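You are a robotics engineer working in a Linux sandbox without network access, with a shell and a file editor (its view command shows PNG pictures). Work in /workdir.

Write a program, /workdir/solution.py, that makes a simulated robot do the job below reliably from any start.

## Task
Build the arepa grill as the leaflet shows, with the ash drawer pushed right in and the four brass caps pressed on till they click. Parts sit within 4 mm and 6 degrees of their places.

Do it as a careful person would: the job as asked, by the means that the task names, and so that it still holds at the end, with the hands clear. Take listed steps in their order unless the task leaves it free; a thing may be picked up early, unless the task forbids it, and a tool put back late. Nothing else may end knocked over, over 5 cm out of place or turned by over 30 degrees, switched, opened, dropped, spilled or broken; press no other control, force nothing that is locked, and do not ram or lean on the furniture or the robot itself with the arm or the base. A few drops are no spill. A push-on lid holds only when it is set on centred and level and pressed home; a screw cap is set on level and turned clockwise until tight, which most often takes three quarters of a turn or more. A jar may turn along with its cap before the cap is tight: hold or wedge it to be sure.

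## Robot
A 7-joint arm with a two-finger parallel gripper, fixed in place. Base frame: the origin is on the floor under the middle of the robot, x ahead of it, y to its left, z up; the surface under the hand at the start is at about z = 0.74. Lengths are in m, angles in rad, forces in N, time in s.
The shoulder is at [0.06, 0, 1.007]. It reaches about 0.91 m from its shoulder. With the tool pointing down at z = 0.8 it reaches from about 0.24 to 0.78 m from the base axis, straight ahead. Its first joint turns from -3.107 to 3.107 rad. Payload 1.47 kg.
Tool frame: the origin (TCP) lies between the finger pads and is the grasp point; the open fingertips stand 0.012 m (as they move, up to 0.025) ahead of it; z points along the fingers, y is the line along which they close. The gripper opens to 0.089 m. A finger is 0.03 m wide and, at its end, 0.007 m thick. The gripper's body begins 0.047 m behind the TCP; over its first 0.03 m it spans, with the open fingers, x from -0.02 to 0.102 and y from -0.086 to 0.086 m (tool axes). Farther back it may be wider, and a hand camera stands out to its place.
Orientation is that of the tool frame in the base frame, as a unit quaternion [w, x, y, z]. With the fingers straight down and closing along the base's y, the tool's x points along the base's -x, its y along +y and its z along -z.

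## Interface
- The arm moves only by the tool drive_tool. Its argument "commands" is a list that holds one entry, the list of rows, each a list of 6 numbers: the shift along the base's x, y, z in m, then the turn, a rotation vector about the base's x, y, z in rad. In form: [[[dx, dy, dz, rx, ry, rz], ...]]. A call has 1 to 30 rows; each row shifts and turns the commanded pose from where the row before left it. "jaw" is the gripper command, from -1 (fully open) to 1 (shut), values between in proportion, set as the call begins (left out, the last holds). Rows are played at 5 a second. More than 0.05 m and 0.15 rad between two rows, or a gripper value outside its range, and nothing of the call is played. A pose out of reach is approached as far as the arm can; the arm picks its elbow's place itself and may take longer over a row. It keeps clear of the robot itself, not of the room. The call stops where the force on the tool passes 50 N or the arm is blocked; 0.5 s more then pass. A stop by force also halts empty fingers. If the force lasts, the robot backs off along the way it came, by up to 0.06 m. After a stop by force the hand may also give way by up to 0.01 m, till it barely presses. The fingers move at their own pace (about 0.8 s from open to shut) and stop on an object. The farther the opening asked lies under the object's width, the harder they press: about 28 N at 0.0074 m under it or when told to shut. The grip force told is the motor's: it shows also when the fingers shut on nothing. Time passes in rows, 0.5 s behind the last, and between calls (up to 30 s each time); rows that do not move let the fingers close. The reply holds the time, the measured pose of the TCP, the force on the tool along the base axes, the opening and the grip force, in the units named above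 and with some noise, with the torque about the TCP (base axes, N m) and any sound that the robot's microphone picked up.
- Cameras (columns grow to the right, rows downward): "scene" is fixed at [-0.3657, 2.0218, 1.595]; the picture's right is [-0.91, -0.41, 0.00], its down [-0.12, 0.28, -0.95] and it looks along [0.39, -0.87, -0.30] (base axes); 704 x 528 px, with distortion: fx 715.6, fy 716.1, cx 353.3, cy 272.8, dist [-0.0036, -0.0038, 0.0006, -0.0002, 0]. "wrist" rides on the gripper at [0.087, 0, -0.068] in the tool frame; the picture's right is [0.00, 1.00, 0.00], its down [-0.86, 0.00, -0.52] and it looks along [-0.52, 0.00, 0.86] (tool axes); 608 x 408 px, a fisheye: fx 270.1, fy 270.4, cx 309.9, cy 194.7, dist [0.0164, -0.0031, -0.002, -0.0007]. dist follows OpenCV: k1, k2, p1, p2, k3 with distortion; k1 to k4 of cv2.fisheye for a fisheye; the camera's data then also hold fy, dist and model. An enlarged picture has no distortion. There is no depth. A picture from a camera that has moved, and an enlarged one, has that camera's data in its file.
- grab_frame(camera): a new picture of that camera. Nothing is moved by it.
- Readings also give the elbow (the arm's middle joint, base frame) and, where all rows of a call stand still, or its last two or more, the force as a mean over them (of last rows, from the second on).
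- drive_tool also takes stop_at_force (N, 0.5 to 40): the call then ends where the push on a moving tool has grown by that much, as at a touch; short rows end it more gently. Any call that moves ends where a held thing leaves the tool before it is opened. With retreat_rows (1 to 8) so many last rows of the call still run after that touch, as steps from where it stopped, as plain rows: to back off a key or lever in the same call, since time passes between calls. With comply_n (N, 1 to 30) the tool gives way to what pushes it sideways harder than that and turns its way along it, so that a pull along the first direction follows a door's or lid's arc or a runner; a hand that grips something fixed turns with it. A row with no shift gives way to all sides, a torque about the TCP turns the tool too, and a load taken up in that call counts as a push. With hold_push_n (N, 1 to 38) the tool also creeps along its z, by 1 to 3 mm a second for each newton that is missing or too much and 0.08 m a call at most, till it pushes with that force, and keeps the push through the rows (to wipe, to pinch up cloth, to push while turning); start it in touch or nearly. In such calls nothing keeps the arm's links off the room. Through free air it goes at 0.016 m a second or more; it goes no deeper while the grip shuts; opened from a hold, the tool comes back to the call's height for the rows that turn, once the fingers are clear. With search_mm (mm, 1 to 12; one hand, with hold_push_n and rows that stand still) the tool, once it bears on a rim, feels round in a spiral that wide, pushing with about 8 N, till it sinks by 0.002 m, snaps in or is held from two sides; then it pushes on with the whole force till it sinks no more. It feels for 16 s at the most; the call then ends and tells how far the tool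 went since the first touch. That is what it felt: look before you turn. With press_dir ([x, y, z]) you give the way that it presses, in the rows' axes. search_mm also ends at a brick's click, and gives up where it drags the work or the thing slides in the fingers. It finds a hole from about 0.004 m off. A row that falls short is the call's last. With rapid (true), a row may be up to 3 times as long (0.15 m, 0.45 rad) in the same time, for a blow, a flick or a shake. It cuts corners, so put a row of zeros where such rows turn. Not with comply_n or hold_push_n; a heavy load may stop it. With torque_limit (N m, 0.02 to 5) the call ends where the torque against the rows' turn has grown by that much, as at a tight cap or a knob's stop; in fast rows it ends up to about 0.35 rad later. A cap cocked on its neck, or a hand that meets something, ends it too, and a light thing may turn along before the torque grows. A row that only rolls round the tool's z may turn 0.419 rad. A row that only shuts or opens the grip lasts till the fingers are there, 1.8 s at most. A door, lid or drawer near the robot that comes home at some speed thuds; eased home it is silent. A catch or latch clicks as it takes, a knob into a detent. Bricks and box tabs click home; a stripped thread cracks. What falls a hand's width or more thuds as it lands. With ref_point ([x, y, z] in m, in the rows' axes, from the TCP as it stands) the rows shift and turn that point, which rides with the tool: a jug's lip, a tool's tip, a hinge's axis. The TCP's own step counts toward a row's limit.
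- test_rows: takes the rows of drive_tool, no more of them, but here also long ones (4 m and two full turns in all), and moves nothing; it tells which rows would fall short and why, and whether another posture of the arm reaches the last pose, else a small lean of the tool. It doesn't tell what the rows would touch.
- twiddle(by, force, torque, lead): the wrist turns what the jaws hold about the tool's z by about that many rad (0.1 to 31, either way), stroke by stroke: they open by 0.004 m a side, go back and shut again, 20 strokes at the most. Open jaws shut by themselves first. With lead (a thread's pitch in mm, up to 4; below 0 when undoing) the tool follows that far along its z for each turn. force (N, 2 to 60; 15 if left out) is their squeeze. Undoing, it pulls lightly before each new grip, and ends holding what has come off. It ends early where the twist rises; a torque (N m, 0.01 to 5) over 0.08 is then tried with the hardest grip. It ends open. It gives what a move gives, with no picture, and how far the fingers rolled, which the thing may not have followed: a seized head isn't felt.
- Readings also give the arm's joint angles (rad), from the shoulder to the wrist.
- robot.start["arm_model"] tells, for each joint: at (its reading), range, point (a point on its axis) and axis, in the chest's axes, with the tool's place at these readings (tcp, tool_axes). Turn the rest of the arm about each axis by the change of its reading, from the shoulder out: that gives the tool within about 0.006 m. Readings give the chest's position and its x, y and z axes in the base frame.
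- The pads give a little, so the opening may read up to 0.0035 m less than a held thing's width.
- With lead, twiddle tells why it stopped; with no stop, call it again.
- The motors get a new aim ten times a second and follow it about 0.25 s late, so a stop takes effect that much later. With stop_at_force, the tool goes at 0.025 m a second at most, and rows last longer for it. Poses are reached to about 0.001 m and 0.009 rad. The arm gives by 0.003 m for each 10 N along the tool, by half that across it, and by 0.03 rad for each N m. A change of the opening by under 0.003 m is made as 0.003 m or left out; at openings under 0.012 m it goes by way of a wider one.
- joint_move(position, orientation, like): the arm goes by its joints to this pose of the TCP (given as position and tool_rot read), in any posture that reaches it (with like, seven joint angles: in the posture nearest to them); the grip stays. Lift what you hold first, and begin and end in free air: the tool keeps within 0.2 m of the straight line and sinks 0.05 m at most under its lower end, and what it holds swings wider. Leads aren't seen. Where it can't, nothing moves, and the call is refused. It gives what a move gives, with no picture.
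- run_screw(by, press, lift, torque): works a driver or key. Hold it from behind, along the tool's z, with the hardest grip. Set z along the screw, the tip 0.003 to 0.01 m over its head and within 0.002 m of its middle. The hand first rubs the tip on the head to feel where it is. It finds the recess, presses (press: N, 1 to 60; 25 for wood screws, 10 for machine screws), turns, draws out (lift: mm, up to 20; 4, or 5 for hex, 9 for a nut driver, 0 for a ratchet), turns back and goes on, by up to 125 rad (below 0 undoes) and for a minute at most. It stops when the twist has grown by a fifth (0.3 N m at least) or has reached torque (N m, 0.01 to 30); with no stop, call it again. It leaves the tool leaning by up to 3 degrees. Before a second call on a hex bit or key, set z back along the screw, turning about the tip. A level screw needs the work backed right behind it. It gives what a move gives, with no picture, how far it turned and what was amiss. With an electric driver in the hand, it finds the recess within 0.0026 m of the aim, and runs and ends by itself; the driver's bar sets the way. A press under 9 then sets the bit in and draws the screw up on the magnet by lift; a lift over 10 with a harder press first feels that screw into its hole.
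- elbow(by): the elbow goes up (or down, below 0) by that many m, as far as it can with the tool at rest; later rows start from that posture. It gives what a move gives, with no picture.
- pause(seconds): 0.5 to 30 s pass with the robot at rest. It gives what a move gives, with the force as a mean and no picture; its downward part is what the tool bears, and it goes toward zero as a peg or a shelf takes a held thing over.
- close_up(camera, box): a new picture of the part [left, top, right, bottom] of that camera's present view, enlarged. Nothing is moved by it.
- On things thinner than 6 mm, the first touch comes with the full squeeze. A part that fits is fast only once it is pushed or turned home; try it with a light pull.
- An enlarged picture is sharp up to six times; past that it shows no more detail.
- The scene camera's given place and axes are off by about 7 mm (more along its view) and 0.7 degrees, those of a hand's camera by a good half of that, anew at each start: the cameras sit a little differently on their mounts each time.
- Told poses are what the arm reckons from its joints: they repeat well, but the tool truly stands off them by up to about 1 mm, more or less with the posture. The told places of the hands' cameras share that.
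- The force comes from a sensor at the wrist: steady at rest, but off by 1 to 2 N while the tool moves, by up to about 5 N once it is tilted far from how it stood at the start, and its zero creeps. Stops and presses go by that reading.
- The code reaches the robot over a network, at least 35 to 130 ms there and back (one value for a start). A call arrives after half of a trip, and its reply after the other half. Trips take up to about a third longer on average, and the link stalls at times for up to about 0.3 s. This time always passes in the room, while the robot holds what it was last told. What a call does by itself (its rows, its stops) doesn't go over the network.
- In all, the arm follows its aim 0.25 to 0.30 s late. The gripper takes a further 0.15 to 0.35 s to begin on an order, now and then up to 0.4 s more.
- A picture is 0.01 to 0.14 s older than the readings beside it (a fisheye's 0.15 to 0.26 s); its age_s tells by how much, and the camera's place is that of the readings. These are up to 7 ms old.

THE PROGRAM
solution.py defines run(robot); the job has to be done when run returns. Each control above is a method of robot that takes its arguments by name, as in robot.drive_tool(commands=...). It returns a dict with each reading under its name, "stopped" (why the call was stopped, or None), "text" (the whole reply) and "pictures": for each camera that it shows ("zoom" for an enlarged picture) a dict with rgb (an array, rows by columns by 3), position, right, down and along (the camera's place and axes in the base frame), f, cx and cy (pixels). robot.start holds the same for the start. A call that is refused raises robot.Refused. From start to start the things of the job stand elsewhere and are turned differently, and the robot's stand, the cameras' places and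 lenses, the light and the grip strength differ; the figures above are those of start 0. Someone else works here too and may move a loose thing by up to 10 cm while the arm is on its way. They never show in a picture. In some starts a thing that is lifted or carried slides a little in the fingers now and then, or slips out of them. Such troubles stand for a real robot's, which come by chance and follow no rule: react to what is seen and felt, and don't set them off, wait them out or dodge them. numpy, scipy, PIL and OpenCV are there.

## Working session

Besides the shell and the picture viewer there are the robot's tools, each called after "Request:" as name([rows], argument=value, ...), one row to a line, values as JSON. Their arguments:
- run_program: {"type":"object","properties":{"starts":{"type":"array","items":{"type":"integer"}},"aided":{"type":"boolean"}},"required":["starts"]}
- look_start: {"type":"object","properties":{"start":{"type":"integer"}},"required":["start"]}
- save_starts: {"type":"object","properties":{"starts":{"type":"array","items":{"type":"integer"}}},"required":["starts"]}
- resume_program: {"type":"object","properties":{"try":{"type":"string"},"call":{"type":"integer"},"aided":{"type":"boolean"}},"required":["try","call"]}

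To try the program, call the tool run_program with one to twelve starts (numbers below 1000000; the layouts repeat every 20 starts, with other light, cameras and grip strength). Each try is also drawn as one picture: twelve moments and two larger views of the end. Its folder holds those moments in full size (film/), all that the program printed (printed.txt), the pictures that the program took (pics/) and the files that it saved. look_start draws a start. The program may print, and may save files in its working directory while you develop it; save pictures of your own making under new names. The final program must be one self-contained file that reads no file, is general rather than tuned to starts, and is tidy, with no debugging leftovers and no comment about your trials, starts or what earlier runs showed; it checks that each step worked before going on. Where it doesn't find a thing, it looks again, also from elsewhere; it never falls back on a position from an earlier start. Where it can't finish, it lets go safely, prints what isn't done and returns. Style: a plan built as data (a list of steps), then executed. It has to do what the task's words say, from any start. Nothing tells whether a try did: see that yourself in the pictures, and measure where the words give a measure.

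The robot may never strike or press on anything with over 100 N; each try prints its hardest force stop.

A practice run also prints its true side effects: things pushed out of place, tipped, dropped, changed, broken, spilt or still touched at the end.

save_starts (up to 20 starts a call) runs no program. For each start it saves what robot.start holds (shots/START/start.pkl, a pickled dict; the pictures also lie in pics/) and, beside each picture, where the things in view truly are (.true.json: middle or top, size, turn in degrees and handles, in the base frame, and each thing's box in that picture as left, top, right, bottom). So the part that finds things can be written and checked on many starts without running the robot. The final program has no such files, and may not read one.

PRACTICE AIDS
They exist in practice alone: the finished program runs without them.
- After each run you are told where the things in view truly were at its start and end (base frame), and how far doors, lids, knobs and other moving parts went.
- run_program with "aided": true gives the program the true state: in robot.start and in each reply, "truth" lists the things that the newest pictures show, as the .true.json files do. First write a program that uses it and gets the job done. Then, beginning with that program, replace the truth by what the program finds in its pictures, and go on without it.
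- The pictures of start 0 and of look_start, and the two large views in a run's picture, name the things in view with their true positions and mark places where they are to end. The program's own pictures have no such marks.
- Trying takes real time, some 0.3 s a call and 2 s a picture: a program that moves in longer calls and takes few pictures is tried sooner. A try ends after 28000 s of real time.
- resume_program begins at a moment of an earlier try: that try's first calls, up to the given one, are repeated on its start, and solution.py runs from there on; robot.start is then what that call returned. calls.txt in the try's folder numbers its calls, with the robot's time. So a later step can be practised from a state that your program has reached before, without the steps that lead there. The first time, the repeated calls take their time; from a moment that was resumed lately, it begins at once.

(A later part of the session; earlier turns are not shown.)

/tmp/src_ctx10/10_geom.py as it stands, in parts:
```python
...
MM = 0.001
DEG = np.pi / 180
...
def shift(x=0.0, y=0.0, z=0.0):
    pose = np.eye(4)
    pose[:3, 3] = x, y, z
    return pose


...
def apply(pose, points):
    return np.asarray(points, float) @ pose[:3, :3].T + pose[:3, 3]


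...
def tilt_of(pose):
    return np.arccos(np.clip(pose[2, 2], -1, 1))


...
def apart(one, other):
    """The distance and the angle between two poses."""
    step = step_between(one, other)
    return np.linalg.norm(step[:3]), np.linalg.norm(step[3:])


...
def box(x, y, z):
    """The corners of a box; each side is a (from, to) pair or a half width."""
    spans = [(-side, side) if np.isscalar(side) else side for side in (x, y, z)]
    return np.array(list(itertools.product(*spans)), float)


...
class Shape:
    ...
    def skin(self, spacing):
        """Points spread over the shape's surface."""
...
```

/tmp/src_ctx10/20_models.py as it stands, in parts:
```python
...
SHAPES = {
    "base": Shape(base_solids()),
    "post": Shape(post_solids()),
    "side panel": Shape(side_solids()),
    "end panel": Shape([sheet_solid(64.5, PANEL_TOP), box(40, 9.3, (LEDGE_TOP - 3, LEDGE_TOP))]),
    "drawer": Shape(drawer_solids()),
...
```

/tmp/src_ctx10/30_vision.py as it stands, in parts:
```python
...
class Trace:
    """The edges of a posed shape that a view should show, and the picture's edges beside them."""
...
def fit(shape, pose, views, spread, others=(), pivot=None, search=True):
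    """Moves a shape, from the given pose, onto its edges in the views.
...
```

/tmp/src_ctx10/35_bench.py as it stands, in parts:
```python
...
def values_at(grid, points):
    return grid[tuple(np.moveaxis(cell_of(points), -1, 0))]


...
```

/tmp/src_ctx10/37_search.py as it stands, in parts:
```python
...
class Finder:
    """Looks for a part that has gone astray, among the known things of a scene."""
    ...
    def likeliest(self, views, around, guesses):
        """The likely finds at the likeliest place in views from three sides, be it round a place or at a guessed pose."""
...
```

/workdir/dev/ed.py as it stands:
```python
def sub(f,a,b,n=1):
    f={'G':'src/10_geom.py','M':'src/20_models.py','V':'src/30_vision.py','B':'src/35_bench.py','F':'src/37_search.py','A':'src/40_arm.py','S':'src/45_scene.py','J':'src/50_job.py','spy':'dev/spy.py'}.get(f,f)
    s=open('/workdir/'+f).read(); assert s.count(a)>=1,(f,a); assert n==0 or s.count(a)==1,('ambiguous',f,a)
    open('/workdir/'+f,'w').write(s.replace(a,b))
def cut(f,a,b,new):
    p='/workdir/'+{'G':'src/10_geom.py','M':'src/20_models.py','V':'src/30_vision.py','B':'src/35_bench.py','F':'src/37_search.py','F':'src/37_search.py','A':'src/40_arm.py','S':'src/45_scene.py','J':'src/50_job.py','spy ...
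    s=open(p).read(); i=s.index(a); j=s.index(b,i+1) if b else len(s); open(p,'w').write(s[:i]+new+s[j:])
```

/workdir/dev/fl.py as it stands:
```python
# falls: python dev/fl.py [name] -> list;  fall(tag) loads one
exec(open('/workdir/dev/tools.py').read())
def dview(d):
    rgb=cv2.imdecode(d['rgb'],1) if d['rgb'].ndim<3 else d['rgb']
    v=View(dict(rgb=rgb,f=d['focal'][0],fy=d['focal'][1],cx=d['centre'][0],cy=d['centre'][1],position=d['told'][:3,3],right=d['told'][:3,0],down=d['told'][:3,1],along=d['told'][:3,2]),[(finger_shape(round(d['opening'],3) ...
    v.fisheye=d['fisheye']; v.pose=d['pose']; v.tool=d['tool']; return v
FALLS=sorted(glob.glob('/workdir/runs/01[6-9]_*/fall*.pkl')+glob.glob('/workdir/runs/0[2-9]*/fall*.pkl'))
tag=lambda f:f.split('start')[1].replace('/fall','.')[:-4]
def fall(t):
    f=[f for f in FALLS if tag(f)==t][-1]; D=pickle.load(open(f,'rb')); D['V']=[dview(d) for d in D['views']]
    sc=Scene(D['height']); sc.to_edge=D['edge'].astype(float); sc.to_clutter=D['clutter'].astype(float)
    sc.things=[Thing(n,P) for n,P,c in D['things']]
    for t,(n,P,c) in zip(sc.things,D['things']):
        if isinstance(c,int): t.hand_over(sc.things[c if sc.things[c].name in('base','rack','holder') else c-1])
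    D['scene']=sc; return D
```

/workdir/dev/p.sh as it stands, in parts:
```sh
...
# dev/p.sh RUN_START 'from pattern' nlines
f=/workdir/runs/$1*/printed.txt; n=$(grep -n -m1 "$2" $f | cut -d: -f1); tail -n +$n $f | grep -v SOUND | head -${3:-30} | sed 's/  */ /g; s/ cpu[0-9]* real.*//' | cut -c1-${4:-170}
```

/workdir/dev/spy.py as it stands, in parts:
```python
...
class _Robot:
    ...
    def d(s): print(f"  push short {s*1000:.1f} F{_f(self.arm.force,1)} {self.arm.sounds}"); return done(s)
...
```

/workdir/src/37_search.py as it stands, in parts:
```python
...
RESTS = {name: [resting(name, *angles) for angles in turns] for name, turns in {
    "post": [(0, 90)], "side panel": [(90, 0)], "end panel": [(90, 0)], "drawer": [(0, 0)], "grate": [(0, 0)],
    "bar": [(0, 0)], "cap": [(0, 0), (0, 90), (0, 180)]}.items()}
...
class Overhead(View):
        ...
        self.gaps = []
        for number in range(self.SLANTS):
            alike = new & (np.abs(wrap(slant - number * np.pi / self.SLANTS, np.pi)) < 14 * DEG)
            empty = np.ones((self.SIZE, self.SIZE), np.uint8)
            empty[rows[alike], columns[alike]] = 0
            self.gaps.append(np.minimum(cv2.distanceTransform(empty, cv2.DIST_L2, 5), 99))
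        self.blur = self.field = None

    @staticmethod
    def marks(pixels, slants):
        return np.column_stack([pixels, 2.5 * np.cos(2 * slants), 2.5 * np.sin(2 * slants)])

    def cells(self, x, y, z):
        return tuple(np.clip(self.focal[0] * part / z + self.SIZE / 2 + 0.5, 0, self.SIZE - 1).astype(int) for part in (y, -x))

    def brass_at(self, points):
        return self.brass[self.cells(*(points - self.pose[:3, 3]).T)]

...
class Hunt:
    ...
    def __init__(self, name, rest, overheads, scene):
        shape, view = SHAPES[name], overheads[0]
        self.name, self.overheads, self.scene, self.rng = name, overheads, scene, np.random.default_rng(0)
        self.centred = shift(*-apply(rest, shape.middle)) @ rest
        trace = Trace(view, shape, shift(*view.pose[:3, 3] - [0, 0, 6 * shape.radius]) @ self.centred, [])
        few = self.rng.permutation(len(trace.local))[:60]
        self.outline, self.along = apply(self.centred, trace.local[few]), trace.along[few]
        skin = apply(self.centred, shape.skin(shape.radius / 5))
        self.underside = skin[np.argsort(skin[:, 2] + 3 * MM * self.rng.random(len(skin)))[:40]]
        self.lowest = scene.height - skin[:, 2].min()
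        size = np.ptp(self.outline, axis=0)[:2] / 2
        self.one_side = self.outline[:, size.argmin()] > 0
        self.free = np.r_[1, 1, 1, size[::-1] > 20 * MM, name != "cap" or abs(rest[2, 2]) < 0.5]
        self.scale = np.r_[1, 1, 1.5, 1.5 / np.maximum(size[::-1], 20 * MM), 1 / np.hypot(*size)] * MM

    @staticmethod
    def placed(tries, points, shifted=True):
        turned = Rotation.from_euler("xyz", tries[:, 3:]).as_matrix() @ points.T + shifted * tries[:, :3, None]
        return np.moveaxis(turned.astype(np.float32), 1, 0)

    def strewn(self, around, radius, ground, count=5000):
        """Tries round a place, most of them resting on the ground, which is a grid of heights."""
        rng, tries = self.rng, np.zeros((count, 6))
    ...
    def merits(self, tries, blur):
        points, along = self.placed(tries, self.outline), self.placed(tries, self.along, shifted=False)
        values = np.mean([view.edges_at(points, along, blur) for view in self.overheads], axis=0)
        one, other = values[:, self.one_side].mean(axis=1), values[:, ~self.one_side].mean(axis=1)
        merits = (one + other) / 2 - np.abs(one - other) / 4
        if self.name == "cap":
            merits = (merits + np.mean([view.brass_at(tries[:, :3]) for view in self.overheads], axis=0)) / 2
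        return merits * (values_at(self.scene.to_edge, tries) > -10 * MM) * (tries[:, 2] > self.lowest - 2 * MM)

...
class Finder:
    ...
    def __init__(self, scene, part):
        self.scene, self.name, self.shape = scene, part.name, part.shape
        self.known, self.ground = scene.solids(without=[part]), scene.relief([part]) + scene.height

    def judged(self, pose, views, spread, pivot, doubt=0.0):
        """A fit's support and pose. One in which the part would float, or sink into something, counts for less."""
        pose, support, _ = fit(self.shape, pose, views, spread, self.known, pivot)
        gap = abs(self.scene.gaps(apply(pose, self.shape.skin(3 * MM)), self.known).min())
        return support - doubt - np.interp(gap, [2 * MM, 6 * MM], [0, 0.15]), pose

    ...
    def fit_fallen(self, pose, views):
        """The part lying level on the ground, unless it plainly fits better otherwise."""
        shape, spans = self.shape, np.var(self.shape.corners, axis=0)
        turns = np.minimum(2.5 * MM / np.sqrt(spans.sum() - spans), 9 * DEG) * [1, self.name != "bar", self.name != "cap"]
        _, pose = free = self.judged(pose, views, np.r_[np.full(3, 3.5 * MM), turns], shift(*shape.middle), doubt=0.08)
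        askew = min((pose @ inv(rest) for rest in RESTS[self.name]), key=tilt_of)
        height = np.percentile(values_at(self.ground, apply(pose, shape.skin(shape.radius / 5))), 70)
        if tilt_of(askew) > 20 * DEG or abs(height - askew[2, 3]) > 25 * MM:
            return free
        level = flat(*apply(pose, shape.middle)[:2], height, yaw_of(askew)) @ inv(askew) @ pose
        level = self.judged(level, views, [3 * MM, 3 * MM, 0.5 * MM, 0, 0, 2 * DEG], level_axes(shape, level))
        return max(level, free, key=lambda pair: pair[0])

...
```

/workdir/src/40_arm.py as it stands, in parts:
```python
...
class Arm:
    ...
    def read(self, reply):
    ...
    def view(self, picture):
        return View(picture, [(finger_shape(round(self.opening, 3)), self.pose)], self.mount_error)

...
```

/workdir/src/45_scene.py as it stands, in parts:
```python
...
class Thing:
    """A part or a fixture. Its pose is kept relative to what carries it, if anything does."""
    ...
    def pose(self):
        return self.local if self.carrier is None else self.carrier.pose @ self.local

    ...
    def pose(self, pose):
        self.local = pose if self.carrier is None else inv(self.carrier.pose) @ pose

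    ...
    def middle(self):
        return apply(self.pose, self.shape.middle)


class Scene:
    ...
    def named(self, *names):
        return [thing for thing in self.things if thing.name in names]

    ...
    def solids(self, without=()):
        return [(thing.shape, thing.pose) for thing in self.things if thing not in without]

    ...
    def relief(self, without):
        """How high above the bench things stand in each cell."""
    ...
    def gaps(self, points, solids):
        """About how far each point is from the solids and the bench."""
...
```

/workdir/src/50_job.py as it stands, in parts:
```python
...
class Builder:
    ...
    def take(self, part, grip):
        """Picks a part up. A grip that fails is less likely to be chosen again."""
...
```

View /workdir/pics/m.png

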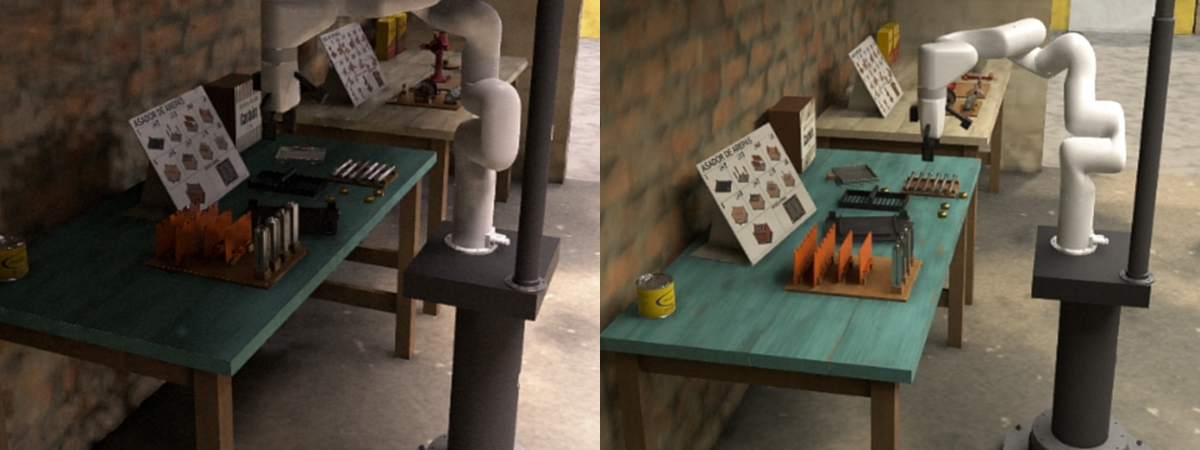

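```bash
cd /workdir && show(){ f=runs/017_start$1/printed.txt; n=$(grep -n -m1 "$2" $f | cut -d: -f1); echo "--$1"; tail -n +$((n-$3)) $f | grep -v "SOUND\|views" | head -$4 | sed 's/  */ /g; s/ cpu[0-9]* real.*//' | cut -c1-165; }; show 66 "did not go down" 6 16; show 71 "post did not go down" 6 12; show 71 "bar did not go down" 5 11; show 65 "did not go right" 9 16; show 78 "did not go right" 8 9
```

```text
--66
== post 2 of 4 c257 t486
 take post [474.5 222.9 767.7] cost 3.6 lean 55 w 22 stretch 0.515 roll 47
 s59 c260 post sup 0.86/583 d[0.3 -1.1 -0.4][-0.0 0.0 0.0] vs truth [0.5 -0.3 0.6] yaw -0.8 tilt 97
 s60 c268 post (held) sup 0.79>0.77>0.80/121 d[-0.8 -0.1 0.0][-0.7 -0.9 0.1] vs truth [-0.8 0.8 -0.2] yaw -0.3 tilt 0 slid [-0.4 0.6 0.8]
 s61 c268 base sup 0.85/234 d[0.3 1.2 0.0][0.0 0.0 -0.0] vs truth [1.4 1.2 3.9] yaw -0.6 tilt 0
 c270 t519 at [558.3 55.2 850.3] F[0.6 -0.1 -0.7] w22.0 touch 
post 2 of 4: the post did not go down
== post 2 of 4 c271 t520
 s62 c273 post (held) sup 0.80>0.78>0.80/120 d[-0.1 -0.1 0.4][0.0 1.1 0.0] vs truth [0.3 0.3 0.3] yaw 0.3 tilt 0 slid [-1.1 0.5 0.5]
 s63 c273 base sup 0.81/233 d[-0.3 0.0 0.0][0.0 0.0 0.0] vs truth [1.2 1.3 3.9] yaw -0.6 tilt 0
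 c276 t527 at [557.1 55.5 848.4] F[-0.6 -0.4 -0.6] w22.0 touch 
post 2 of 4: the post did not go down
 c279 t537 at [533.9 170.7 776.5] F[0.0 -0.5 -0.5] w22.0 touch 
 let go at [-64.2 179.5 27.7] F[0.0 -0.5 -0.5] w22.0
 HUNT post c281 t540 from [522 184 760]
 vs truth [0.9 1.5 1.2] tilt 97
--71
== post 1 of 4 c258 t538
 take post [418.5 96.5 750.8] cost 5.0 lean 55 w 22 stretch 0.342 roll -66
 s57 c261 post sup 0.79/608 d[0.4 1.6 0.9][0.0 0.0 -0.0] vs truth [-0.9 0.7 0.7] yaw -4.3 tilt 90
 s58 c268 post (held) sup 0.81>0.81>0.81/127 d[-0.1 0.4 -1.1][-0.0 -0.5 0.1] vs truth [-0.7 -1.5 -0.0] yaw -0.1 tilt 0 slid [0.5 0.0 0.1]
 s59 c268 base sup 0.90/127 d[0.6 -0.1 0.0][0.0 0.0 -0.0] vs truth [-0.5 -1.1 4.0] yaw 0.0 tilt 0
 c270 t570 at [504.8 126.5 868.8] F[0.8 0.5 0.3] w21.8 touch 
post 1 of 4: the post did not go down
== post 1 of 4 c271 t572
 s60 c273 post (held) sup 0.84>0.82>0.84/119 d[-0.3 -0.2 -0.0][0.1 -0.0 -0.0] vs truth [-0.7 -0.6 -0.4] yaw 0.1 tilt 0 slid [0.1 0.3 -0.8]
 s61 c273 base sup 0.89/129 d[-0.2 -0.3 0.0][0.0 0.0 -0.0] vs truth [-0.8 -1.2 4.0] yaw -0.0 tilt 0
 c277 t580 at [504.9 125.9 852.3] F[0.8 -0.2 2.2] w21.8 touch 
 let go at [-104.7 70.0 13.8] F[0.8 -0.2 2.2] w21.8
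--71
 take bar [424.9 -368.1 765.0] cost 0.0 lean 0 w 10 stretch 0.443 roll 45
 s113 c527 bar sup 0.86/189 d[1.5 0.8 0.1][0.0 0.0 0.1] vs truth [-0.7 0.6 0.1] yaw 0.1 tilt 11
 s114 c534 bar (held) sup 0.63>0.65>0.73/113 d[9.1 0.2 -1.5][-0.1 -2.2 -0.2] vs truth [5.8 6.8 2.7] yaw 0.3 tilt 11 slid [-0.6 -0.2 1.1]
 s115 c534 base sup 0.58>0.56/1114 d[0.4 0.2 0.0][0.0 0.0 -0.2] vs truth [0.2 -1.0 4.0] yaw -0.3 tilt 0
 c537 t1119 at [515.6 42.5 887.2] F[0.7 -0.1 -0.2] w9.7 touch 
bar 2 of 6: the bar did not go down
== bar 2 of 6 c538 t1120
 s116 c540 bar (held) sup 0.72>0.82>0.79/126 d[-6.0 -0.3 1.3][0.2 1.6 0.0] vs truth [1.4 2.7 1.5] yaw 0.1 tilt 11 slid [-0.2 0.5 0.9]
 s117 c540 base sup 0.68>0.68/1149 d[-0.8 -0.3 0.0][0.0 0.0 0.2] vs truth [-0.5 -0.6 4.0] yaw -0.1 tilt 0
 c544 t1129 at [518.8 46.6 887.4] F[0.8 -0.8 0.3] w9.7 touch 
 let go at [-44.5 0.3 127.4] F[0.8 -0.8 0.3] w9.7
--65
 elbow c466 2.2s [-74 -51 41 166 55 60 94] > [-53 -42 21 168 39 47 106]
 let go at [0.6 -23.3 13.7] F[-0.3 -2.0 -2.4] w30.0
 c477 t993 at [451.9 -104.4 780.1] F[-1.1 -0.8 0.1] w0.0 touch 
 push short 3.4 F[-1.1 -0.8 0.1] 
 c478 t994 at [451.8 -104.3 780.2] F[-1.6 -1.1 0.3] w0.0 touch 
 push short 3.5 F[-1.6 -1.1 0.3] 
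 c479 t996 at [451.8 -104.2 780.4] F[-1.8 -1.1 0.8] w0.0 touch 
 push short 3.5 F[-1.8 -1.1 0.8] 
 s102 c484 base sup 0.60>0.60/1282 d[-2.4 -1.3 0.0][0.0 0.0 -0.4] vs truth [1.5 0.0 4.1] yaw 0.4 tilt 0
drawer 1 of 1: the drawer did not go right in
 HUNT drawer c484 t1010 from [544 -84 763]
 vs truth [0.9 -0.0 1.1] tilt 0
== drawer 1 of 1 c496 t1035
 c502 t1058 at [451.7 -103.3 779.8] F[-1.6 -0.8 0.5] w0.0 touch 
 push short 0.7 F[-1.6 -0.8 0.5] 
 s103 c505 drawer sup 0.60>0.63/185 d[0.1 -2.1 1.3][0.0 0.0 -0.7] vs truth [-1.1 -1.0 1.9] yaw -0.2 tilt 0
--78
 let go at [-1.1 -24.3 13.3] F[0.2 3.6 -2.9] w29.9
 c454 t1028 at [488.0 21.1 780.4] F[-1.2 1.1 0.3] w0.0 touch 
 push short 2.1 F[-1.2 1.1 0.3] 
 c455 t1030 at [487.9 21.1 780.3] F[-1.0 0.7 0.5] w0.0 touch 
 push short 2.2 F[-1.0 0.7 0.5] 
 c456 t1031 at [487.8 20.9 780.5] F[-1.0 1.1 0.2] w0.0 touch 
 push short 2.2 F[-1.0 1.1 0.2] 
 s94 c461 base sup 0.53>0.53/1301 d[-1.6 1.1 0.0][0.0 0.0 -0.3] vs truth [0.6 -0.3 4.3] yaw -0.4 tilt 0
drawer 1 of 1: the drawer did not go right in
```

```bash
cd /workdir && ls /tmp/found_* | wc -l; ls runs/016_*/fall*.pkl | wc -l; T=$(ls runs/016_*/fall*.pkl | sed 's/.*start//; s/\/fall/./; s/.pkl//'); A=$(echo $T | cut -d' ' -f1-30); B=$(echo $T | cut -d' ' -f31-); (OMP_NUM_THREADS=1 timeout 550 python dev/g1.py $A > /tmp/a.txt 2>&1 &  OMP_NUM_THREADS=1 timeout 550 python dev/g1.py $B > /tmp/b.txt 2>&1; wait); cat /tmp/a.txt /tmp/b.txt | awk '{print $2}' | sort | uniq -c; cat /tmp/a.txt /tmp/b.txt | grep -v MOUNT | cut -c1-150
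```

```text
31
73
     24 bar
     15 cap
      2 drawer
      7 end
      2 grate
     16 post
      7 side
40.02 bar 0.00+0.00 > 0.13t0 z152 e46 ::
40.03 bar 0.25+0.45 > 0.27t0 z7  ::
40.04 cap 0.62+0.69 > 0.85t0 0.72t180 0.44t94 z77  :: STUCK 8s
41.01 bar 0.27+0.38 > 0.29t0 z20 e31 ::
41.02 bar 0.00+0.00 > 0.11t0 z55 e28 ::
42.01 bar 0.37+0.32 > 0.29t0 z18 e22 ::
43.03 bar 0.32+0.57 > 0.66t4 z13  :: STUCK 5s
43.04 cap 0.45+0.69 > 0.70t90 0.65t90 0.34t0 z83  :: STUCK 5s
44.03 side panel 0.46+0.59 > 0.44t80 0.24t100 z24 e1 :: STUCK 1s
44.04 side panel 0.42+0.56 > 0.46t76 0.30t103 z34 e1 :: STUCK 0s
44.05 end panel 0.37+0.74 > 0.47t90 0.37t90 z29 e2 :: STUCK 0s
44.06 end panel 0.43+0.60 > 0.53t91 0.43t88 z28 e68 :: STUCK 0s
44.07 drawer 0.36+0.55 > 0.53t17 z30 e3 :: move 15>0 d0 t0 669mm; move 0>0 d0 t0 0mm; move 0>0 d0 t0 0mm; move 0>0 d0 t0 0mm; 21s
46.01 post 0.41+0.09 > 0.12t152 0.08t28 z18 e134 ::
46.03 post 0.35+0.20 > 0.17t0 z118 e45 ::
46.04 post 0.48+0.69 > -0.02t90 z23 e253 ::
46.05 side panel 0.51+0.81 > 0.86t90 z23 e0 :: STUCK 1s
46.06 end panel 0.35+0.38 > 0.28t5 z83 e26 ::
47.04 cap 0.35+0.49 > 0.58t90 0.49t92 0.30t13 z83  :: STUCK 6s
53.01 post 0.35+0.32 > 0.22t0 z118 e44 ::
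53.05 side panel 0.44+0.61 > 0.63t59 0.39t121 z34 e2 :: STUCK 0s
53.06 end panel 0.54+0.81 > 0.77t80 0.64t100 z29 e1 :: STUCK 0s
56.03 side panel 0.56+0.79 > 0.85t89 0.51t90 z17 e1 :: STUCK 1s
56.04 side panel 0.45+0.74 > 0.89t90 0.43t90 z18 e206 :: STUCK 1s
56.05 end panel 0.59+0.75 > 0.69t69 0.54t111 0.22t95 z25 e1 :: STUCK 0s
56.06 end panel 0.61+0.79 > 0.81t99 0.64t81 z28 e1 :: STUCK 0s
56.07 drawer 0.41+0.54 > 0.54t13 z35 e1 :: move 11>0 d0 t0 354mm; move 20>20 d0 t0 0mm; move 20>20 d0 t0 0mm; move 20>20 d0 t0 0mm; 14s
58.05 side panel 0.44+0.78 > 0.86t97 0.46t83 z7 e1 :: STUCK 0s
58.06 end panel 0.57+0.83 > 0.74t84 0.62t96 z32 e1 :: STUCK 0s
58.07 bar 0.25+0.43 > -0.08t2 z18 e794 ::
```

```bash
cd /workdir && for f in runs/01[2-7]_*/printed.txt; do python - $f <<'E'
import sys,re
t=open(sys.argv[1]).read().splitlines(); take=None
for l in t:
    if l.startswith('  take'): take=l
    if re.search(r'left the|slipped out',l) and l.startswith('    c'): print(sys.argv[1][5:16].replace('start',''),' '.join(take.split()[1:5]),'->',' '.join(l.split()[:6]),l.split()[-1][:12])
E
done; grep -c "slipped out" runs/017_*/printed.txt | tr '\n' ' '
```

```text
012_2/ post [384.9 182.6 752.0] -> c285 t545 at [473.9 79.0 1008.3] 'thud'}
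012_8/ cap [420.6 -239.7 740.3] -> c100 t230 at [547.5 -56.0 772.6] one
013_28 post [385.2 186.1 752.0] -> c186 t361 at [454.3 -30.9 1008.1] 'thud'}
014_21 side panel [738.7 214.7 -> c164 t322 at [714.3 200.8 985.3] one
014_25 drawer [649.6 -489.7 740.1] -> c273 t527 at [638.2 -409.5 914.6] one
014_25 cap [328.0 -305.6 740.1] -> c441 t857 at [328.4 -306.4 921.7] one
014_27 drawer [470.6 409.5 740.0] -> c279 t526 at [391.3 407.1 935.6] 'thud'}
014_33 side panel [789.2 264.9 -> c216 t446 at [770.8 259.7 979.6] one
014_35 cap [507.6 -68.5 740.5] -> c109 t232 at [624.5 0.2 774.4] one
014_35 cap [507.6 -68.5 740.5] -> c131 t271 at [665.2 157.4 773.2] one
015_22 cap [384.4 -140.2 739.7] -> c66 t143 at [628.5 -21.8 771.8] one
015_22 cap [384.4 -140.2 739.7] -> c109 t220 at [492.1 -84.9 770.8] one
015_22 cap [384.4 -140.2 739.7] -> c110 t221 at [491.6 -84.4 769.4] one
015_22 cap [384.4 -140.2 739.7] -> c131 t257 at [505.5 -29.8 770.9] one
015_22 cap [321.5 -187.1 739.7] -> c165 t317 at [595.5 -154.8 770.5] one
015_22 cap [321.5 -187.1 739.7] -> c166 t319 at [594.8 -155.9 770.7] one
015_25 cap [356.4 -223.1 739.8] -> c67 t137 at [353.5 -226.1 787.8] one
015_27 cap [419.6 -201.1 740.1] -> c86 t166 at [660.9 -152.3 771.8] one
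015_27 cap [419.6 -201.1 740.1] -> c108 t201 at [658.0 -140.4 773.9] one
015_27 cap [419.6 -201.1 740.1] -> c109 t202 at [658.3 -139.4 772.5] one
015_27 cap [419.6 -201.1 740.1] -> c131 t237 at [638.6 -114.6 773.3] one
015_27 cap [419.6 -201.1 740.1] -> c132 t238 at [638.5 -112.6 771.9] one
015_29 drawer [802.6 -427.9 739.8] -> c229 t431 at [625.7 -547.4 824.2] one
015_33 cap [501.6 -192.5 740.1] -> c114 t232 at [738.2 -22.0 771.5] one
015_33 cap [469.7 -189.4 740.1] -> c149 t297 at [715.6 6.4 771.9] one
015_33 cap [469.7 -189.4 740.1] -> c150 t298 at [715.6 5.6 770.7] one
015_33 cap [469.7 -189.4 740.1] -> c171 t333 at [665.0 32.4 772.3] one
015_33 cap [469.7 -189.4 740.1] -> c172 t334 at [665.4 32.5 771.4] one
015_33 cap [469.7 -189.4 740.1] -> c191 t366 at [669.7 -42.6 773.2] one
015_34 cap [394.2 -173.2 739.9] -> c54 t112 at [350.5 9.8 797.8] one
015_35 cap [507.4 -68.5 740.3] -> c81 t161 at [616.0 36.4 772.6] one
015_35 cap [507.4 -68.5 740.3] -> c129 t241 at [612.0 150.1 771.5] one
015_35 cap [509.3 -130.2 740.3] -> c477 t914 at [509.6 -130.5 781.2] one
015_36 cap [339.7 -152.7 740.0] -> c119 t239 at [566.1 -14.9 772.2] one
015_36 cap [339.7 -152.7 740.0] -> c120 t240 at [566.1 -13.3 771.3] one
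015_36 cap [375.0 -224.2 740.0] -> c152 t303 at [539.9 -71.5 773.7] one
015_36 cap [375.0 -224.2 740.0] -> c153 t304 at [542.3 -70.3 772.7] one
015_36 cap [375.0 -224.2 740.0] -> c169 t330 at [520.9 39.4 771.4] one
015_36 cap [375.0 -224.2 740.0] -> c170 t331 at [520.0 40.4 770.2] one
015_38 cap [496.2 -21.8 741.5] -> c109 t207 at [724.3 50.0 772.0] one
015_38 cap [496.2 -21.8 741.5] -> c152 t283 at [725.5 -25.0 773.3] one
015_38 cap [496.2 -21.8 741.5] -> c175 t319 at [696.9 -57.9 774.2] one
015_38 cap [496.2 -21.8 741.5] -> c198 t354 at [652.8 -91.0 772.7] one
015_38 cap [496.2 -21.8 741.5] -> c199 t355 at [651.8 -91.2 773.7] one
015_38 cap [496.2 -21.8 741.5] -> c219 t384 at [609.1 -107.4 772.2] one
016_42 cap [384.5 -141.8 739.1] -> c67 t147 at [609.6 -8.2 770.5] one
016_42 cap [384.5 -141.8 739.1] -> c68 t148 at [608.9 -9.4 769.6] one
016_42 cap [384.5 -141.8 739.1] -> c87 t187 at [624.0 -13.6 771.4] one
016_42 grate [585.6 -309.8 739.1] -> c122 t256 at [635.4 -31.8 770.7] one
016_42 grate [585.6 -309.8 739.1] -> c123 t257 at [633.6 -31.6 771.0] one
016_42 grate [585.6 -309.8 739.1] -> c143 t299 at [643.2 -114.8 771.3] one
016_42 grate [585.6 -309.8 739.1] -> c165 t338 at [606.6 -153.3 770.4] one
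016_42 cap [313.7 -193.4 739.1] -> c504 t984 at [313.6 -190.5 780.4] one
016_43 grate [636.7 -248.6 739.9] -> c65 t148 at [595.5 -73.7 771.4] one
016_43 grate [636.7 -248.6 739.9] -> c84 t188 at [635.8 -26.7 770.9] one
016_43 grate [636.7 -248.6 739.9] -> c105 t224 at [634.9 -8.6 770.7] one
016_43 grate [636.7 -248.6 739.9] -> c106 t226 at [635.6 -7.2 771.9] one
016_44 cap [354.4 -190.4 740.0] -> c105 t207 at [602.0 -105.5 772.1] one
016_44 cap [354.4 -190.4 740.0] -> c106 t208 at [602.2 -104.7 771.5] one
016_46 cap [518.8 -139.4 739.9] -> c83 t180 at [440.0 53.9 772.4] one
016_46 cap [518.8 -139.4 739.9] -> c84 t181 at [439.5 55.1 769.9] one
016_47 cap [419.0 -203.7 739.8] -> c88 t183 at [663.1 -154.7 772.3] one
016_47 bar [537.1 -517.9 764.8] -> c427 t853 at [541.4 -481.1 811.5] one
016_50 cap [394.9 -58.9 740.1] -> c86 t184 at [472.7 104.4 771.6] one
016_50 cap [394.9 -58.9 740.1] -> c87 t185 at [472.3 103.6 770.6] one
016_53 cap [480.7 -103.3 739.4] -> c113 t234 at [729.8 10.9 771.4] one
016_53 cap [480.7 -103.3 739.4] -> c130 t262 at [692.6 30.7 772.7] one
016_53 cap [480.7 -103.3 739.4] -> c151 t299 at [689.1 -56.9 771.7] one
016_53 cap [480.7 -103.3 739.4] -> c170 t335 at [679.1 -34.0 772.7] one
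016_53 cap [480.7 -103.3 739.4] -> c190 t369 at [659.4 -16.1 770.8] one
016_54 cap [392.9 -172.4 739.8] -> c287 t535 at [633.5 -59.0 770.6] one
016_54 cap [392.9 -172.4 739.8] -> c288 t536 at [633.3 -56.6 768.7] one
016_56 cap [340.2 -152.5 740.0] -> c145 t287 at [565.2 -23.5 771.2] one
016_56 cap [340.2 -152.5 740.0] -> c182 t352 at [539.1 -63.6 774.1] one
016_56 cap [340.2 -152.5 740.0] -> c183 t353 at [539.4 -64.1 772.0] one
016_58 cap [489.8 -93.9 739.8] -> c82 t177 at [656.1 35.0 771.4] one
016_58 cap [489.8 -93.9 739.8] -> c83 t178 at [655.0 36.1 770.7] one
016_58 cap [489.8 -93.9 739.8] -> c105 t221 at [727.0 -38.0 770.9] one
016_58 cap [489.8 -93.9 739.8] -> c130 t264 at [703.8 8.7 772.2] one
016_58 cap [489.8 -93.9 739.8] -> c131 t265 at [702.5 8.7 769.3] one
016_58 cap [489.8 -93.9 739.8] -> c152 t299 at [667.5 28.8 772.3] one
016_58 cap [489.8 -93.9 739.8] -> c176 t340 at [644.1 -66.2 770.8] one
016_58 post [534.4 340.1 751.8] -> c295 t534 at [539.6 172.1 894.3] 'thud'}
017_63 grate [636.2 -247.9 740.1] -> c64 t148 at [596.9 -71.7 771.8] one
017_63 cap [449.6 -193.9 740.1] -> c149 t326 at [637.2 -5.3 770.4] one
017_63 cap [449.6 -193.9 740.1] -> c150 t327 at [636.9 -4.1 770.8] one
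017_65 cap [359.1 -229.5 740.0] -> c122 t265 at [615.2 -22.3 772.4] one
017_65 cap [359.1 -229.5 740.0] -> c139 t296 at [625.5 -100.3 771.4] one
017_65 cap [359.1 -229.5 740.0] -> c157 t329 at [631.2 -66.7 771.9] one
017_65 cap [359.1 -229.5 740.0] -> c158 t330 at [631.4 -66.4 770.7] one
017_66 cap [343.2 -191.9 739.9] -> c147 t299 at [464.3 46.4 771.1] one
017_66 cap [343.2 -191.9 739.9] -> c148 t300 at [464.0 47.0 770.0] one
017_71 cap [419.9 -110.6 740.6] -> c122 t273 at [667.5 71.5 771.7] one
017_71 cap [419.9 -110.6 740.6] -> c176 t381 at [617.6 -29.3 772.8] one
017_73 cap [569.5 -228.1 741.5] -> c180 t393 at [649.9 28.7 770.5] one
017_73 cap [569.5 -228.1 741.5] -> c181 t394 at [649.8 28.4 770.7] one
017_73 cap [569.5 -228.1 741.5] -> c202 t434 at [661.4 -36.3 771.9] one
017_73 cap [569.5 -228.1 741.5] -> c221 t466 at [649.8 -21.3 772.7] one
017_75 cap [579.8 -70.8 738.9] -> c159 t361 at [632.9 128.5 771.5] one
017_75 cap [579.8 -70.8 738.9] -> c160 t362 at [633.0 128.0 771.4] one
017_75 cap [579.8 -70.8 738.9] -> c179 t391 at [610.2 134.9 770.6] one
017_75 cap [579.8 -70.8 738.9] -> c180 t392 at [610.9 134.6 769.4] one
017_78 cap [490.5 -94.5 740.6] -> c183 t422 at [553.2 -96.1 772.1] one
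017_78 cap [490.5 -94.5 740.6] -> c184 t423 at [552.0 -96.9 770.4] one
runs/017_start60/printed.txt:0 runs/017_start61/printed.txt:0 runs/017_start63/printed.txt:0 runs/017_start65/printed.txt:0 runs/017_start66/printed.txt:0 runs/017_start69/printed.txt:0 runs/017_start71/printed.txt:0 runs/017_start73/printed.txt:0 runs/017_start74/printed.txt:0 runs/017_start75/printed.txt:0 runs/017_start78/printed.txt:0 runs/017_start79/printed.txt:0 Traceback (most recent call last):
  File "<stdin>", line 5, in <module>
AttributeError: 'NoneType' object has no attribute 'split'
Traceback (most recent call last):
  File "<stdin>", line 5, in <module>
AttributeError: 'NoneType' object has no attribute 'split'
Traceback (most recent call last):
  File "<stdin>", line 5, in <module>
AttributeError: 'NoneType' object has no attribute 'split'
Traceback (most recent call last):
  File "<stdin>", line 5, in <module>
AttributeError: 'NoneType' object has no attribute 'split'
Traceback (most recent call last):
  File "<stdin>", line 5, in <module>
AttributeError: 'NoneType' object has no attribute 'split'
Traceback (most recent call last):
  File "<stdin>", line 5, in <module>
AttributeError: 'NoneType' object has no attribute 'split'
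Traceback (most recent call last):
  File "<stdin>", line 5, in <module>
AttributeError: 'NoneType' object has no attribute 'split'
Traceback (most recent call last):
  File "<stdin>", line 5, in <module>
AttributeError: 'NoneType' object has no attribute 'split'
```

```bash
cd /workdir && show(){ f=runs/$1/printed.txt; n=$(grep -n -m1 "$2" $f | cut -d: -f1); echo "--$1"; tail -n +$((n-$3)) $f | grep -v "SOUND\|views" | head -$4 | sed 's/  */ /g; s/ cpu[0-9]* real.*//' | cut -c1-200; }; show 014_start21 "c164 t322" 3 9; show 014_start33 "c216 t446" 3 8; show 016_start47 "c427 t853" 3 7
```

```text
--014_start21
 new keys {'stops so far': '1, the hardest at 57 N'}
side panel 2 of 2: the arm was stopped on its way
== side panel 2 of 2 c163 t320
 c164 t322 at [714.3 200.8 985.3] F[-0.4 0.0 -0.5] w0.0 stopped in row 4: the held thing left the tool; the commanded pose is now the measured one 
side panel 2 of 2: the arm was stopped on its way
 DROPPED side panel c164 from [719.3 200.4 898.8]
Not done: side panel 2 of 2, end panel 1 of 2, end panel 2 of 2, clearing the drawer's lane, drawer 1 of 1, grate 1 of 1, bar 1 of 6, bar 2 of 6, bar 3 of 6, bar 4 of 6, bar 5 of 6, bar 6 of 6, cap 1 
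 END c185 t352
--014_start33
== side panel 2 of 2 c209 t430
 take side panel [789.2 264.9 750.0] cost 3.0 lean 45 strain 5 stretch 0.637 roll -76
 s53 c211 side panel sup 0.82/188 d[-0.9 -1.0 0.4][-1.2 -0.0 -0.1] vs truth [0.2 -1.0 0.4] yaw 0.1 tilt 1
 c216 t446 at [770.8 259.7 979.6] F[-0.1 -0.2 -0.4] w0.0 stopped in row 4: the held thing left the tool; the commanded pose is now the measured one 
side panel 2 of 2: the arm was stopped on its way
 DROPPED side panel c216 from [777.2 259.7 883.4]
Not done: side panel 2 of 2, end panel 1 of 2, end panel 2 of 2, clearing the drawer's lane, drawer 1 of 1, grate 1 of 1, bar 1 of 6, bar 2 of 6, bar 3 of 6, bar 4 of 6, bar 5 of 6, bar 6 of 6, cap 1 
 END c237 t477
--016_start47
== DROP bar 6 of 6 421 840.9
 take bar [537.1 -517.9 764.8] cost 0.0 lean 0 w 10 stretch 0.629 roll 42
 s101 c423 bar sup 0.87/187 d[-0.3 -0.0 0.1][0.0 0.0 0.0] vs truth [78.8 -175.9 16.9] yaw -37.8 tilt 13
 c427 t853 at [541.4 -481.1 811.5] F[0.3 0.0 0.8] w0.0 stopped in row 4: the held thing left the tool; the commanded pose is now the measured one 
 LANDED bar from [548 -434 791] -> None
== DROP cap 1 of 4 442 875.3
 take cap [369.8 -290.6 739.8] cost 0.0 lean 0 w 28 stretch 0.349 roll -12
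```

```bash
cd /workdir && cat > /tmp/e.py <<'E'
exec(open('/workdir/dev/ed.py').read())
sub('F','"post": [(0, 90)],','"post": [(0, 90), (0, 0)],')
cut('F','''        trace = Trace(view, shape, shift(*view.pose[:3, 3] - [0, 0, 6''','''    @staticmethod
    def placed''','''        skin = apply(self.centred, shape.skin(shape.radius / 5))
        self.underside = skin[np.argsort(skin[:, 2] + 3 * MM * self.rng.random(len(skin)))[:40]]
        size = np.ptp(skin, axis=0) / 2
        self.lowest, tall = scene.height + size[2], size[2] > 2 * size[:2].max()
        traces = [Trace(view, shape, shift(*view.pose[:3, 3] - shape.radius * place) @ self.centred, [])
                  for place in (box(2, 2, (6, 6))[::2] if tall else np.array([[0, 0, 6]]))]
        local, along = (np.vstack(parts) for parts in zip(*((trace.local, trace.along) for trace in traces)))
        few = self.rng.permutation(len(local))[:60]
        self.outline, self.along = apply(self.centred, local[few]), along[few]
        self.one_side = self.outline[:, size[:2].argmin()] > 0
        levers = np.maximum(size[1::-1], size[2])
        self.free = np.r_[1, 1, 1, levers > 20 * MM, name != "cap" or abs(rest[2, 2]) < 0.5]
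        self.scale = np.r_[1, 1, 1.5, 1.5 / np.maximum(levers, 20 * MM), 1 / np.hypot(*size[:2])] * MM

''')
sub('F','''        return merits * (values_at(self.scene.to_edge, tries) > -10 * MM) * (tries[:, 2] > self.lowest - 2 * MM)''',
'''        sunk = (self.lowest - self.scene.height) * np.cos(tries[:, 3:5]).prod(axis=1) - tries[:, 2] + self.scene.height
        return merits * (values_at(self.scene.to_edge, tries) > -10 * MM) * (sunk < 2 * MM)''')
sub('F','''        self.known, self.ground = scene.solids(without=[part]), scene.relief([part]) + scene.height
''','''        self.known, self.ground = scene.solids(without=[part]), scene.relief([part]) + scene.height
        self.twins = [other.middle() for other in scene.named(part.name) if other is not part]
''')
sub('F','''        gap = abs(self.scene.gaps(''','''        if any(np.linalg.norm(apply(pose, self.shape.middle) - twin) < 9 * MM for twin in self.twins):
            return 0.0, pose
        gap = abs(self.scene.gaps(''')
sub('F','''spans.sum() - spans), 9 * DEG) * [1,''','''spans.sum() - spans), 16 * DEG) * [1,''')
E
python /tmp/e.py; cat > dev/g4.py <<'E'
# python dev/g4.py tags -> hunt offline, uncached, against the truth in the views
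exec(open('/workdir/dev/fl.py').read())
import time
for t in sys.argv[1:]:
    D=fall(t); sc=D['scene']; name=D['name']; sh=SHAPES[name]; t0=time.time(); part=Thing(name,D['pose']); F=Finder(sc,part)
    fs=F.likeliest(D['V'][:3],apply(D['pose'],sh.middle)[:2],[D['pose'],*D.get('guesses',[])])
    if not fs: print(t,name,'none',flush=True); continue
    c=apply(fs[0].pose,sh.middle); line=f"{t} {name} {fs[0].merit:.2f}+{fs[0].support:.2f} t{tilt_of(fs[0].pose)/DEG:.0f} {((c-[0,0,sc.height])*1e3).round()} n{len(fs)}"
    ts=[x for d in D['views'][:3] for x in d.get('truth') or [] if name in x['name']]
    if ts: x=min(ts,key=lambda x:np.linalg.norm(c-x['centre'])); line+=f" e{np.linalg.norm(c-x['centre'])*1e3:.0f} true tilt {x['tilt']}"
    z=sorted([f.fitter(f.pose,D['V'][3:6]) for f in fs],key=lambda x:-x[0]); line+=' > '+' '.join(f"{s:.2f}t{tilt_of(p)/DEG:.0f}" for s,p in z[:3])
    print(line,f'{time.time()-t0:.0f}s',flush=True)
E
(OMP_NUM_THREADS=1 python dev/g4.py 63.0171 66.0325 46.01 46.03 53.01 46.04 61.0229 73.0298 65.0199 > /tmp/a.txt 2>&1 &  OMP_NUM_THREADS=1 python dev/g4.py 78.0694 78.0646 60.0489 60.0557 73.0132 65.0690 71.0694 78.0209 60.0185 74.0198 > /tmp/b.txt 2>&1; wait); cat /tmp/a.txt /tmp/b.txt
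```

```text
63.0171 post 0.24+0.68 t0 [464. 127.  62.] n6 e1 true tilt 0 > 0.64t0 0.64t0 0.64t0 11s
66.0325 post 0.19+0.68 t0 [427. 130.  74.] n9 e1 true tilt 0 > 0.66t0 0.66t0 0.66t0 12s
46.01 post 0.32+0.68 t1 [385. 228.  73.] n9 e0 true tilt 0 > 0.78t0 0.78t0 0.78t0 12s
46.03 post 0.36+0.66 t0 [385. 336.  73.] n7 e0 true tilt 0 > 0.78t0 0.78t0 0.78t0 13s
53.01 post 0.28+0.71 t0 [535. 178.  73.] n9 e1 true tilt 0 > 0.79t0 0.79t0 0.79t0 13s
46.04 post 0.54+0.64 t93 [423. 150.  15.] n4 e3 true tilt 93 > 0.65t93 0.56t90 0.50t90 11s
61.0229 post 0.45+0.55 t78 [453.  42.  23.] n10 e4 true tilt 78 > 0.67t78 0.59t102 0.51t90 11s
73.0298 post 0.44+0.69 t82 [598.  96.  26.] n12 e1 true tilt 82 > 0.55t81 0.55t81 0.55t81 14s
65.0199 post 0.47+0.53 t95 [452.  54.  13.] n10 e3 true tilt 93 > 0.68t93 0.65t90 0.62t90 13s
78.0694 cap 0.64+0.72 t0 [ 531. -294.    9.] n20 > 0.42t0 0.42t0 0.42t0 14s
78.0646 cap 0.65+0.76 t0 [ 531. -294.    9.] n15 > 0.44t41 0.40t0 0.40t0 14s
60.0489 cap 0.79+0.84 t0 [720. -18.   9.] n18 > 0.53t180 0.53t180 0.53t180 15s
60.0557 cap 0.57+0.76 t0 [458. 107.   9.] n15 > 0.56t0 0.56t0 0.55t0 15s
73.0132 cap 0.75+0.72 t0 [ 569. -228.    9.] n19 > 0.58t0 0.57t0 0.57t0 14s
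65.0690 cap 0.58+0.52 t90 [ 482. -213.   14.] n15 > 0.76t90 0.76t90 0.66t90 15s
71.0694 cap 0.48+0.65 t90 [ 390. -170.   14.] n21 > 0.83t82 0.83t82 0.82t82 15s
78.0209 post 0.26+0.66 t0 [645.  71.  73.] n16 e1 true tilt 0 > 0.78t0 0.78t0 0.78t0 16s
60.0185 post 0.42+0.76 t90 [487. 216.  21.] n7 e0 true tilt 90 > 0.64t90 0.63t90 0.63t90 12s
74.0198 post 0.44+0.68 t89 [442. 261.  21.] n8 e3 true tilt 90 > 0.67t90 0.67t90 0.67t90 12s
```

```bash
cd /workdir && cat > /tmp/t.py <<'E'
exec(open('/workdir/dev/fl.py').read())
for t in sys.argv[1:]:
    D=fall(t); sc=D['scene']; name=D['name']; sh=SHAPES[name]; part=Thing(name,D['pose']); F=Finder(sc,part)
    fs=F.likeliest(D['V'][:3],apply(D['pose'],sh.middle)[:2],[D['pose'],*D.get('guesses',[])]); V=D['V'][3:6]
    z=sorted([f.fitter(f.pose,V) for f in fs],key=lambda x:-x[0]); z=[x for i,x in enumerate(z) if all(x[1][:3,2]@y[1][:3,2]<.95 or apart(x[1],y[1])[0]>.005 for y in z[:i])][:4]
    sp=np.r_[np.full(3,1*MM),0,0,0]
    print(t,name,' | '.join(f"{s:.2f}>{np.mean([fit(sh,p,[v],sp,F.known).support for v in V]):.2f}t{tilt_of(p)/DEG:.0f}" for s,p in z),flush=True)
E
(OMP_NUM_THREADS=1 python /tmp/t.py 60.0489 60.0557 73.0132 78.0694 73.0068 75.0092 65.0690 71.0666 > /tmp/a.txt 2>&1 &  OMP_NUM_THREADS=1 python /tmp/t.py 66.0400 66.0460 69.0550 73.0298 60.0185 61.0229 71.0437 78.0558 > /tmp/b.txt 2>&1; wait); cat /tmp/a.txt /tmp/b.txt
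```

```text
60.0489 cap 0.53>0.73t180 | 0.52>0.96t0 | 0.36>0.40t0 | 0.28>0.28t90
60.0557 cap 0.56>0.93t0 | 0.52>0.87t180 | 0.34>0.39t90 | 0.30>0.32t90
73.0132 cap 0.58>0.91t0 | 0.48>0.88t180 | 0.31>0.34t90 | 0.31>0.32t90
78.0694 cap 0.42>0.47t0 | 0.41>0.46t180 | 0.27>0.28t90 | 0.26>0.28t90
73.0068 cap 0.68>0.91t0 | 0.54>0.77t180 | 0.35>0.38t90 | 0.33>0.37t90
75.0092 cap 0.62>0.88t0 | 0.47>0.72t180 | 0.33>0.33t90 | 0.30>0.31t90
65.0690 cap 0.76>0.80t90 | 0.66>0.73t90 | 0.33>0.34t0 | 0.32>0.38t180
71.0666 cap 0.85>0.85t180 | 0.70>0.89t1 | 0.28>0.40t57 | 0.25>0.27t90
66.0400 post 0.51>0.47t90 | 0.39>0.42t90 | 0.38>0.44t90 | 0.37>0.39t90
<string>:63: RuntimeWarning: divide by zero encountered in divide
66.0460 post 0.42>0.42t90 | 0.40>0.48t90 | 0.40>0.37t90 | 0.40>0.45t90
69.0550 bar 0.35>0.42t1 | 0.34>0.46t0
73.0298 post 0.55>0.74t81 | 0.52>0.65t98 | 0.41>0.57t82 | 0.39>0.52t98
60.0185 post 0.64>0.74t90 | 0.57>0.64t90 | 0.53>0.58t90 | 0.48>0.53t90
61.0229 post 0.67>0.75t78 | 0.59>0.67t102 | 0.51>0.54t90 | 0.48>0.57t78
71.0437 drawer 0.56>0.60t0 | 0.14>0.29t0
78.0558 bar 0.34>0.39t0 | 0.31>0.45t0 | 0.29>0.41t0 | 0.29>0.48t0
```

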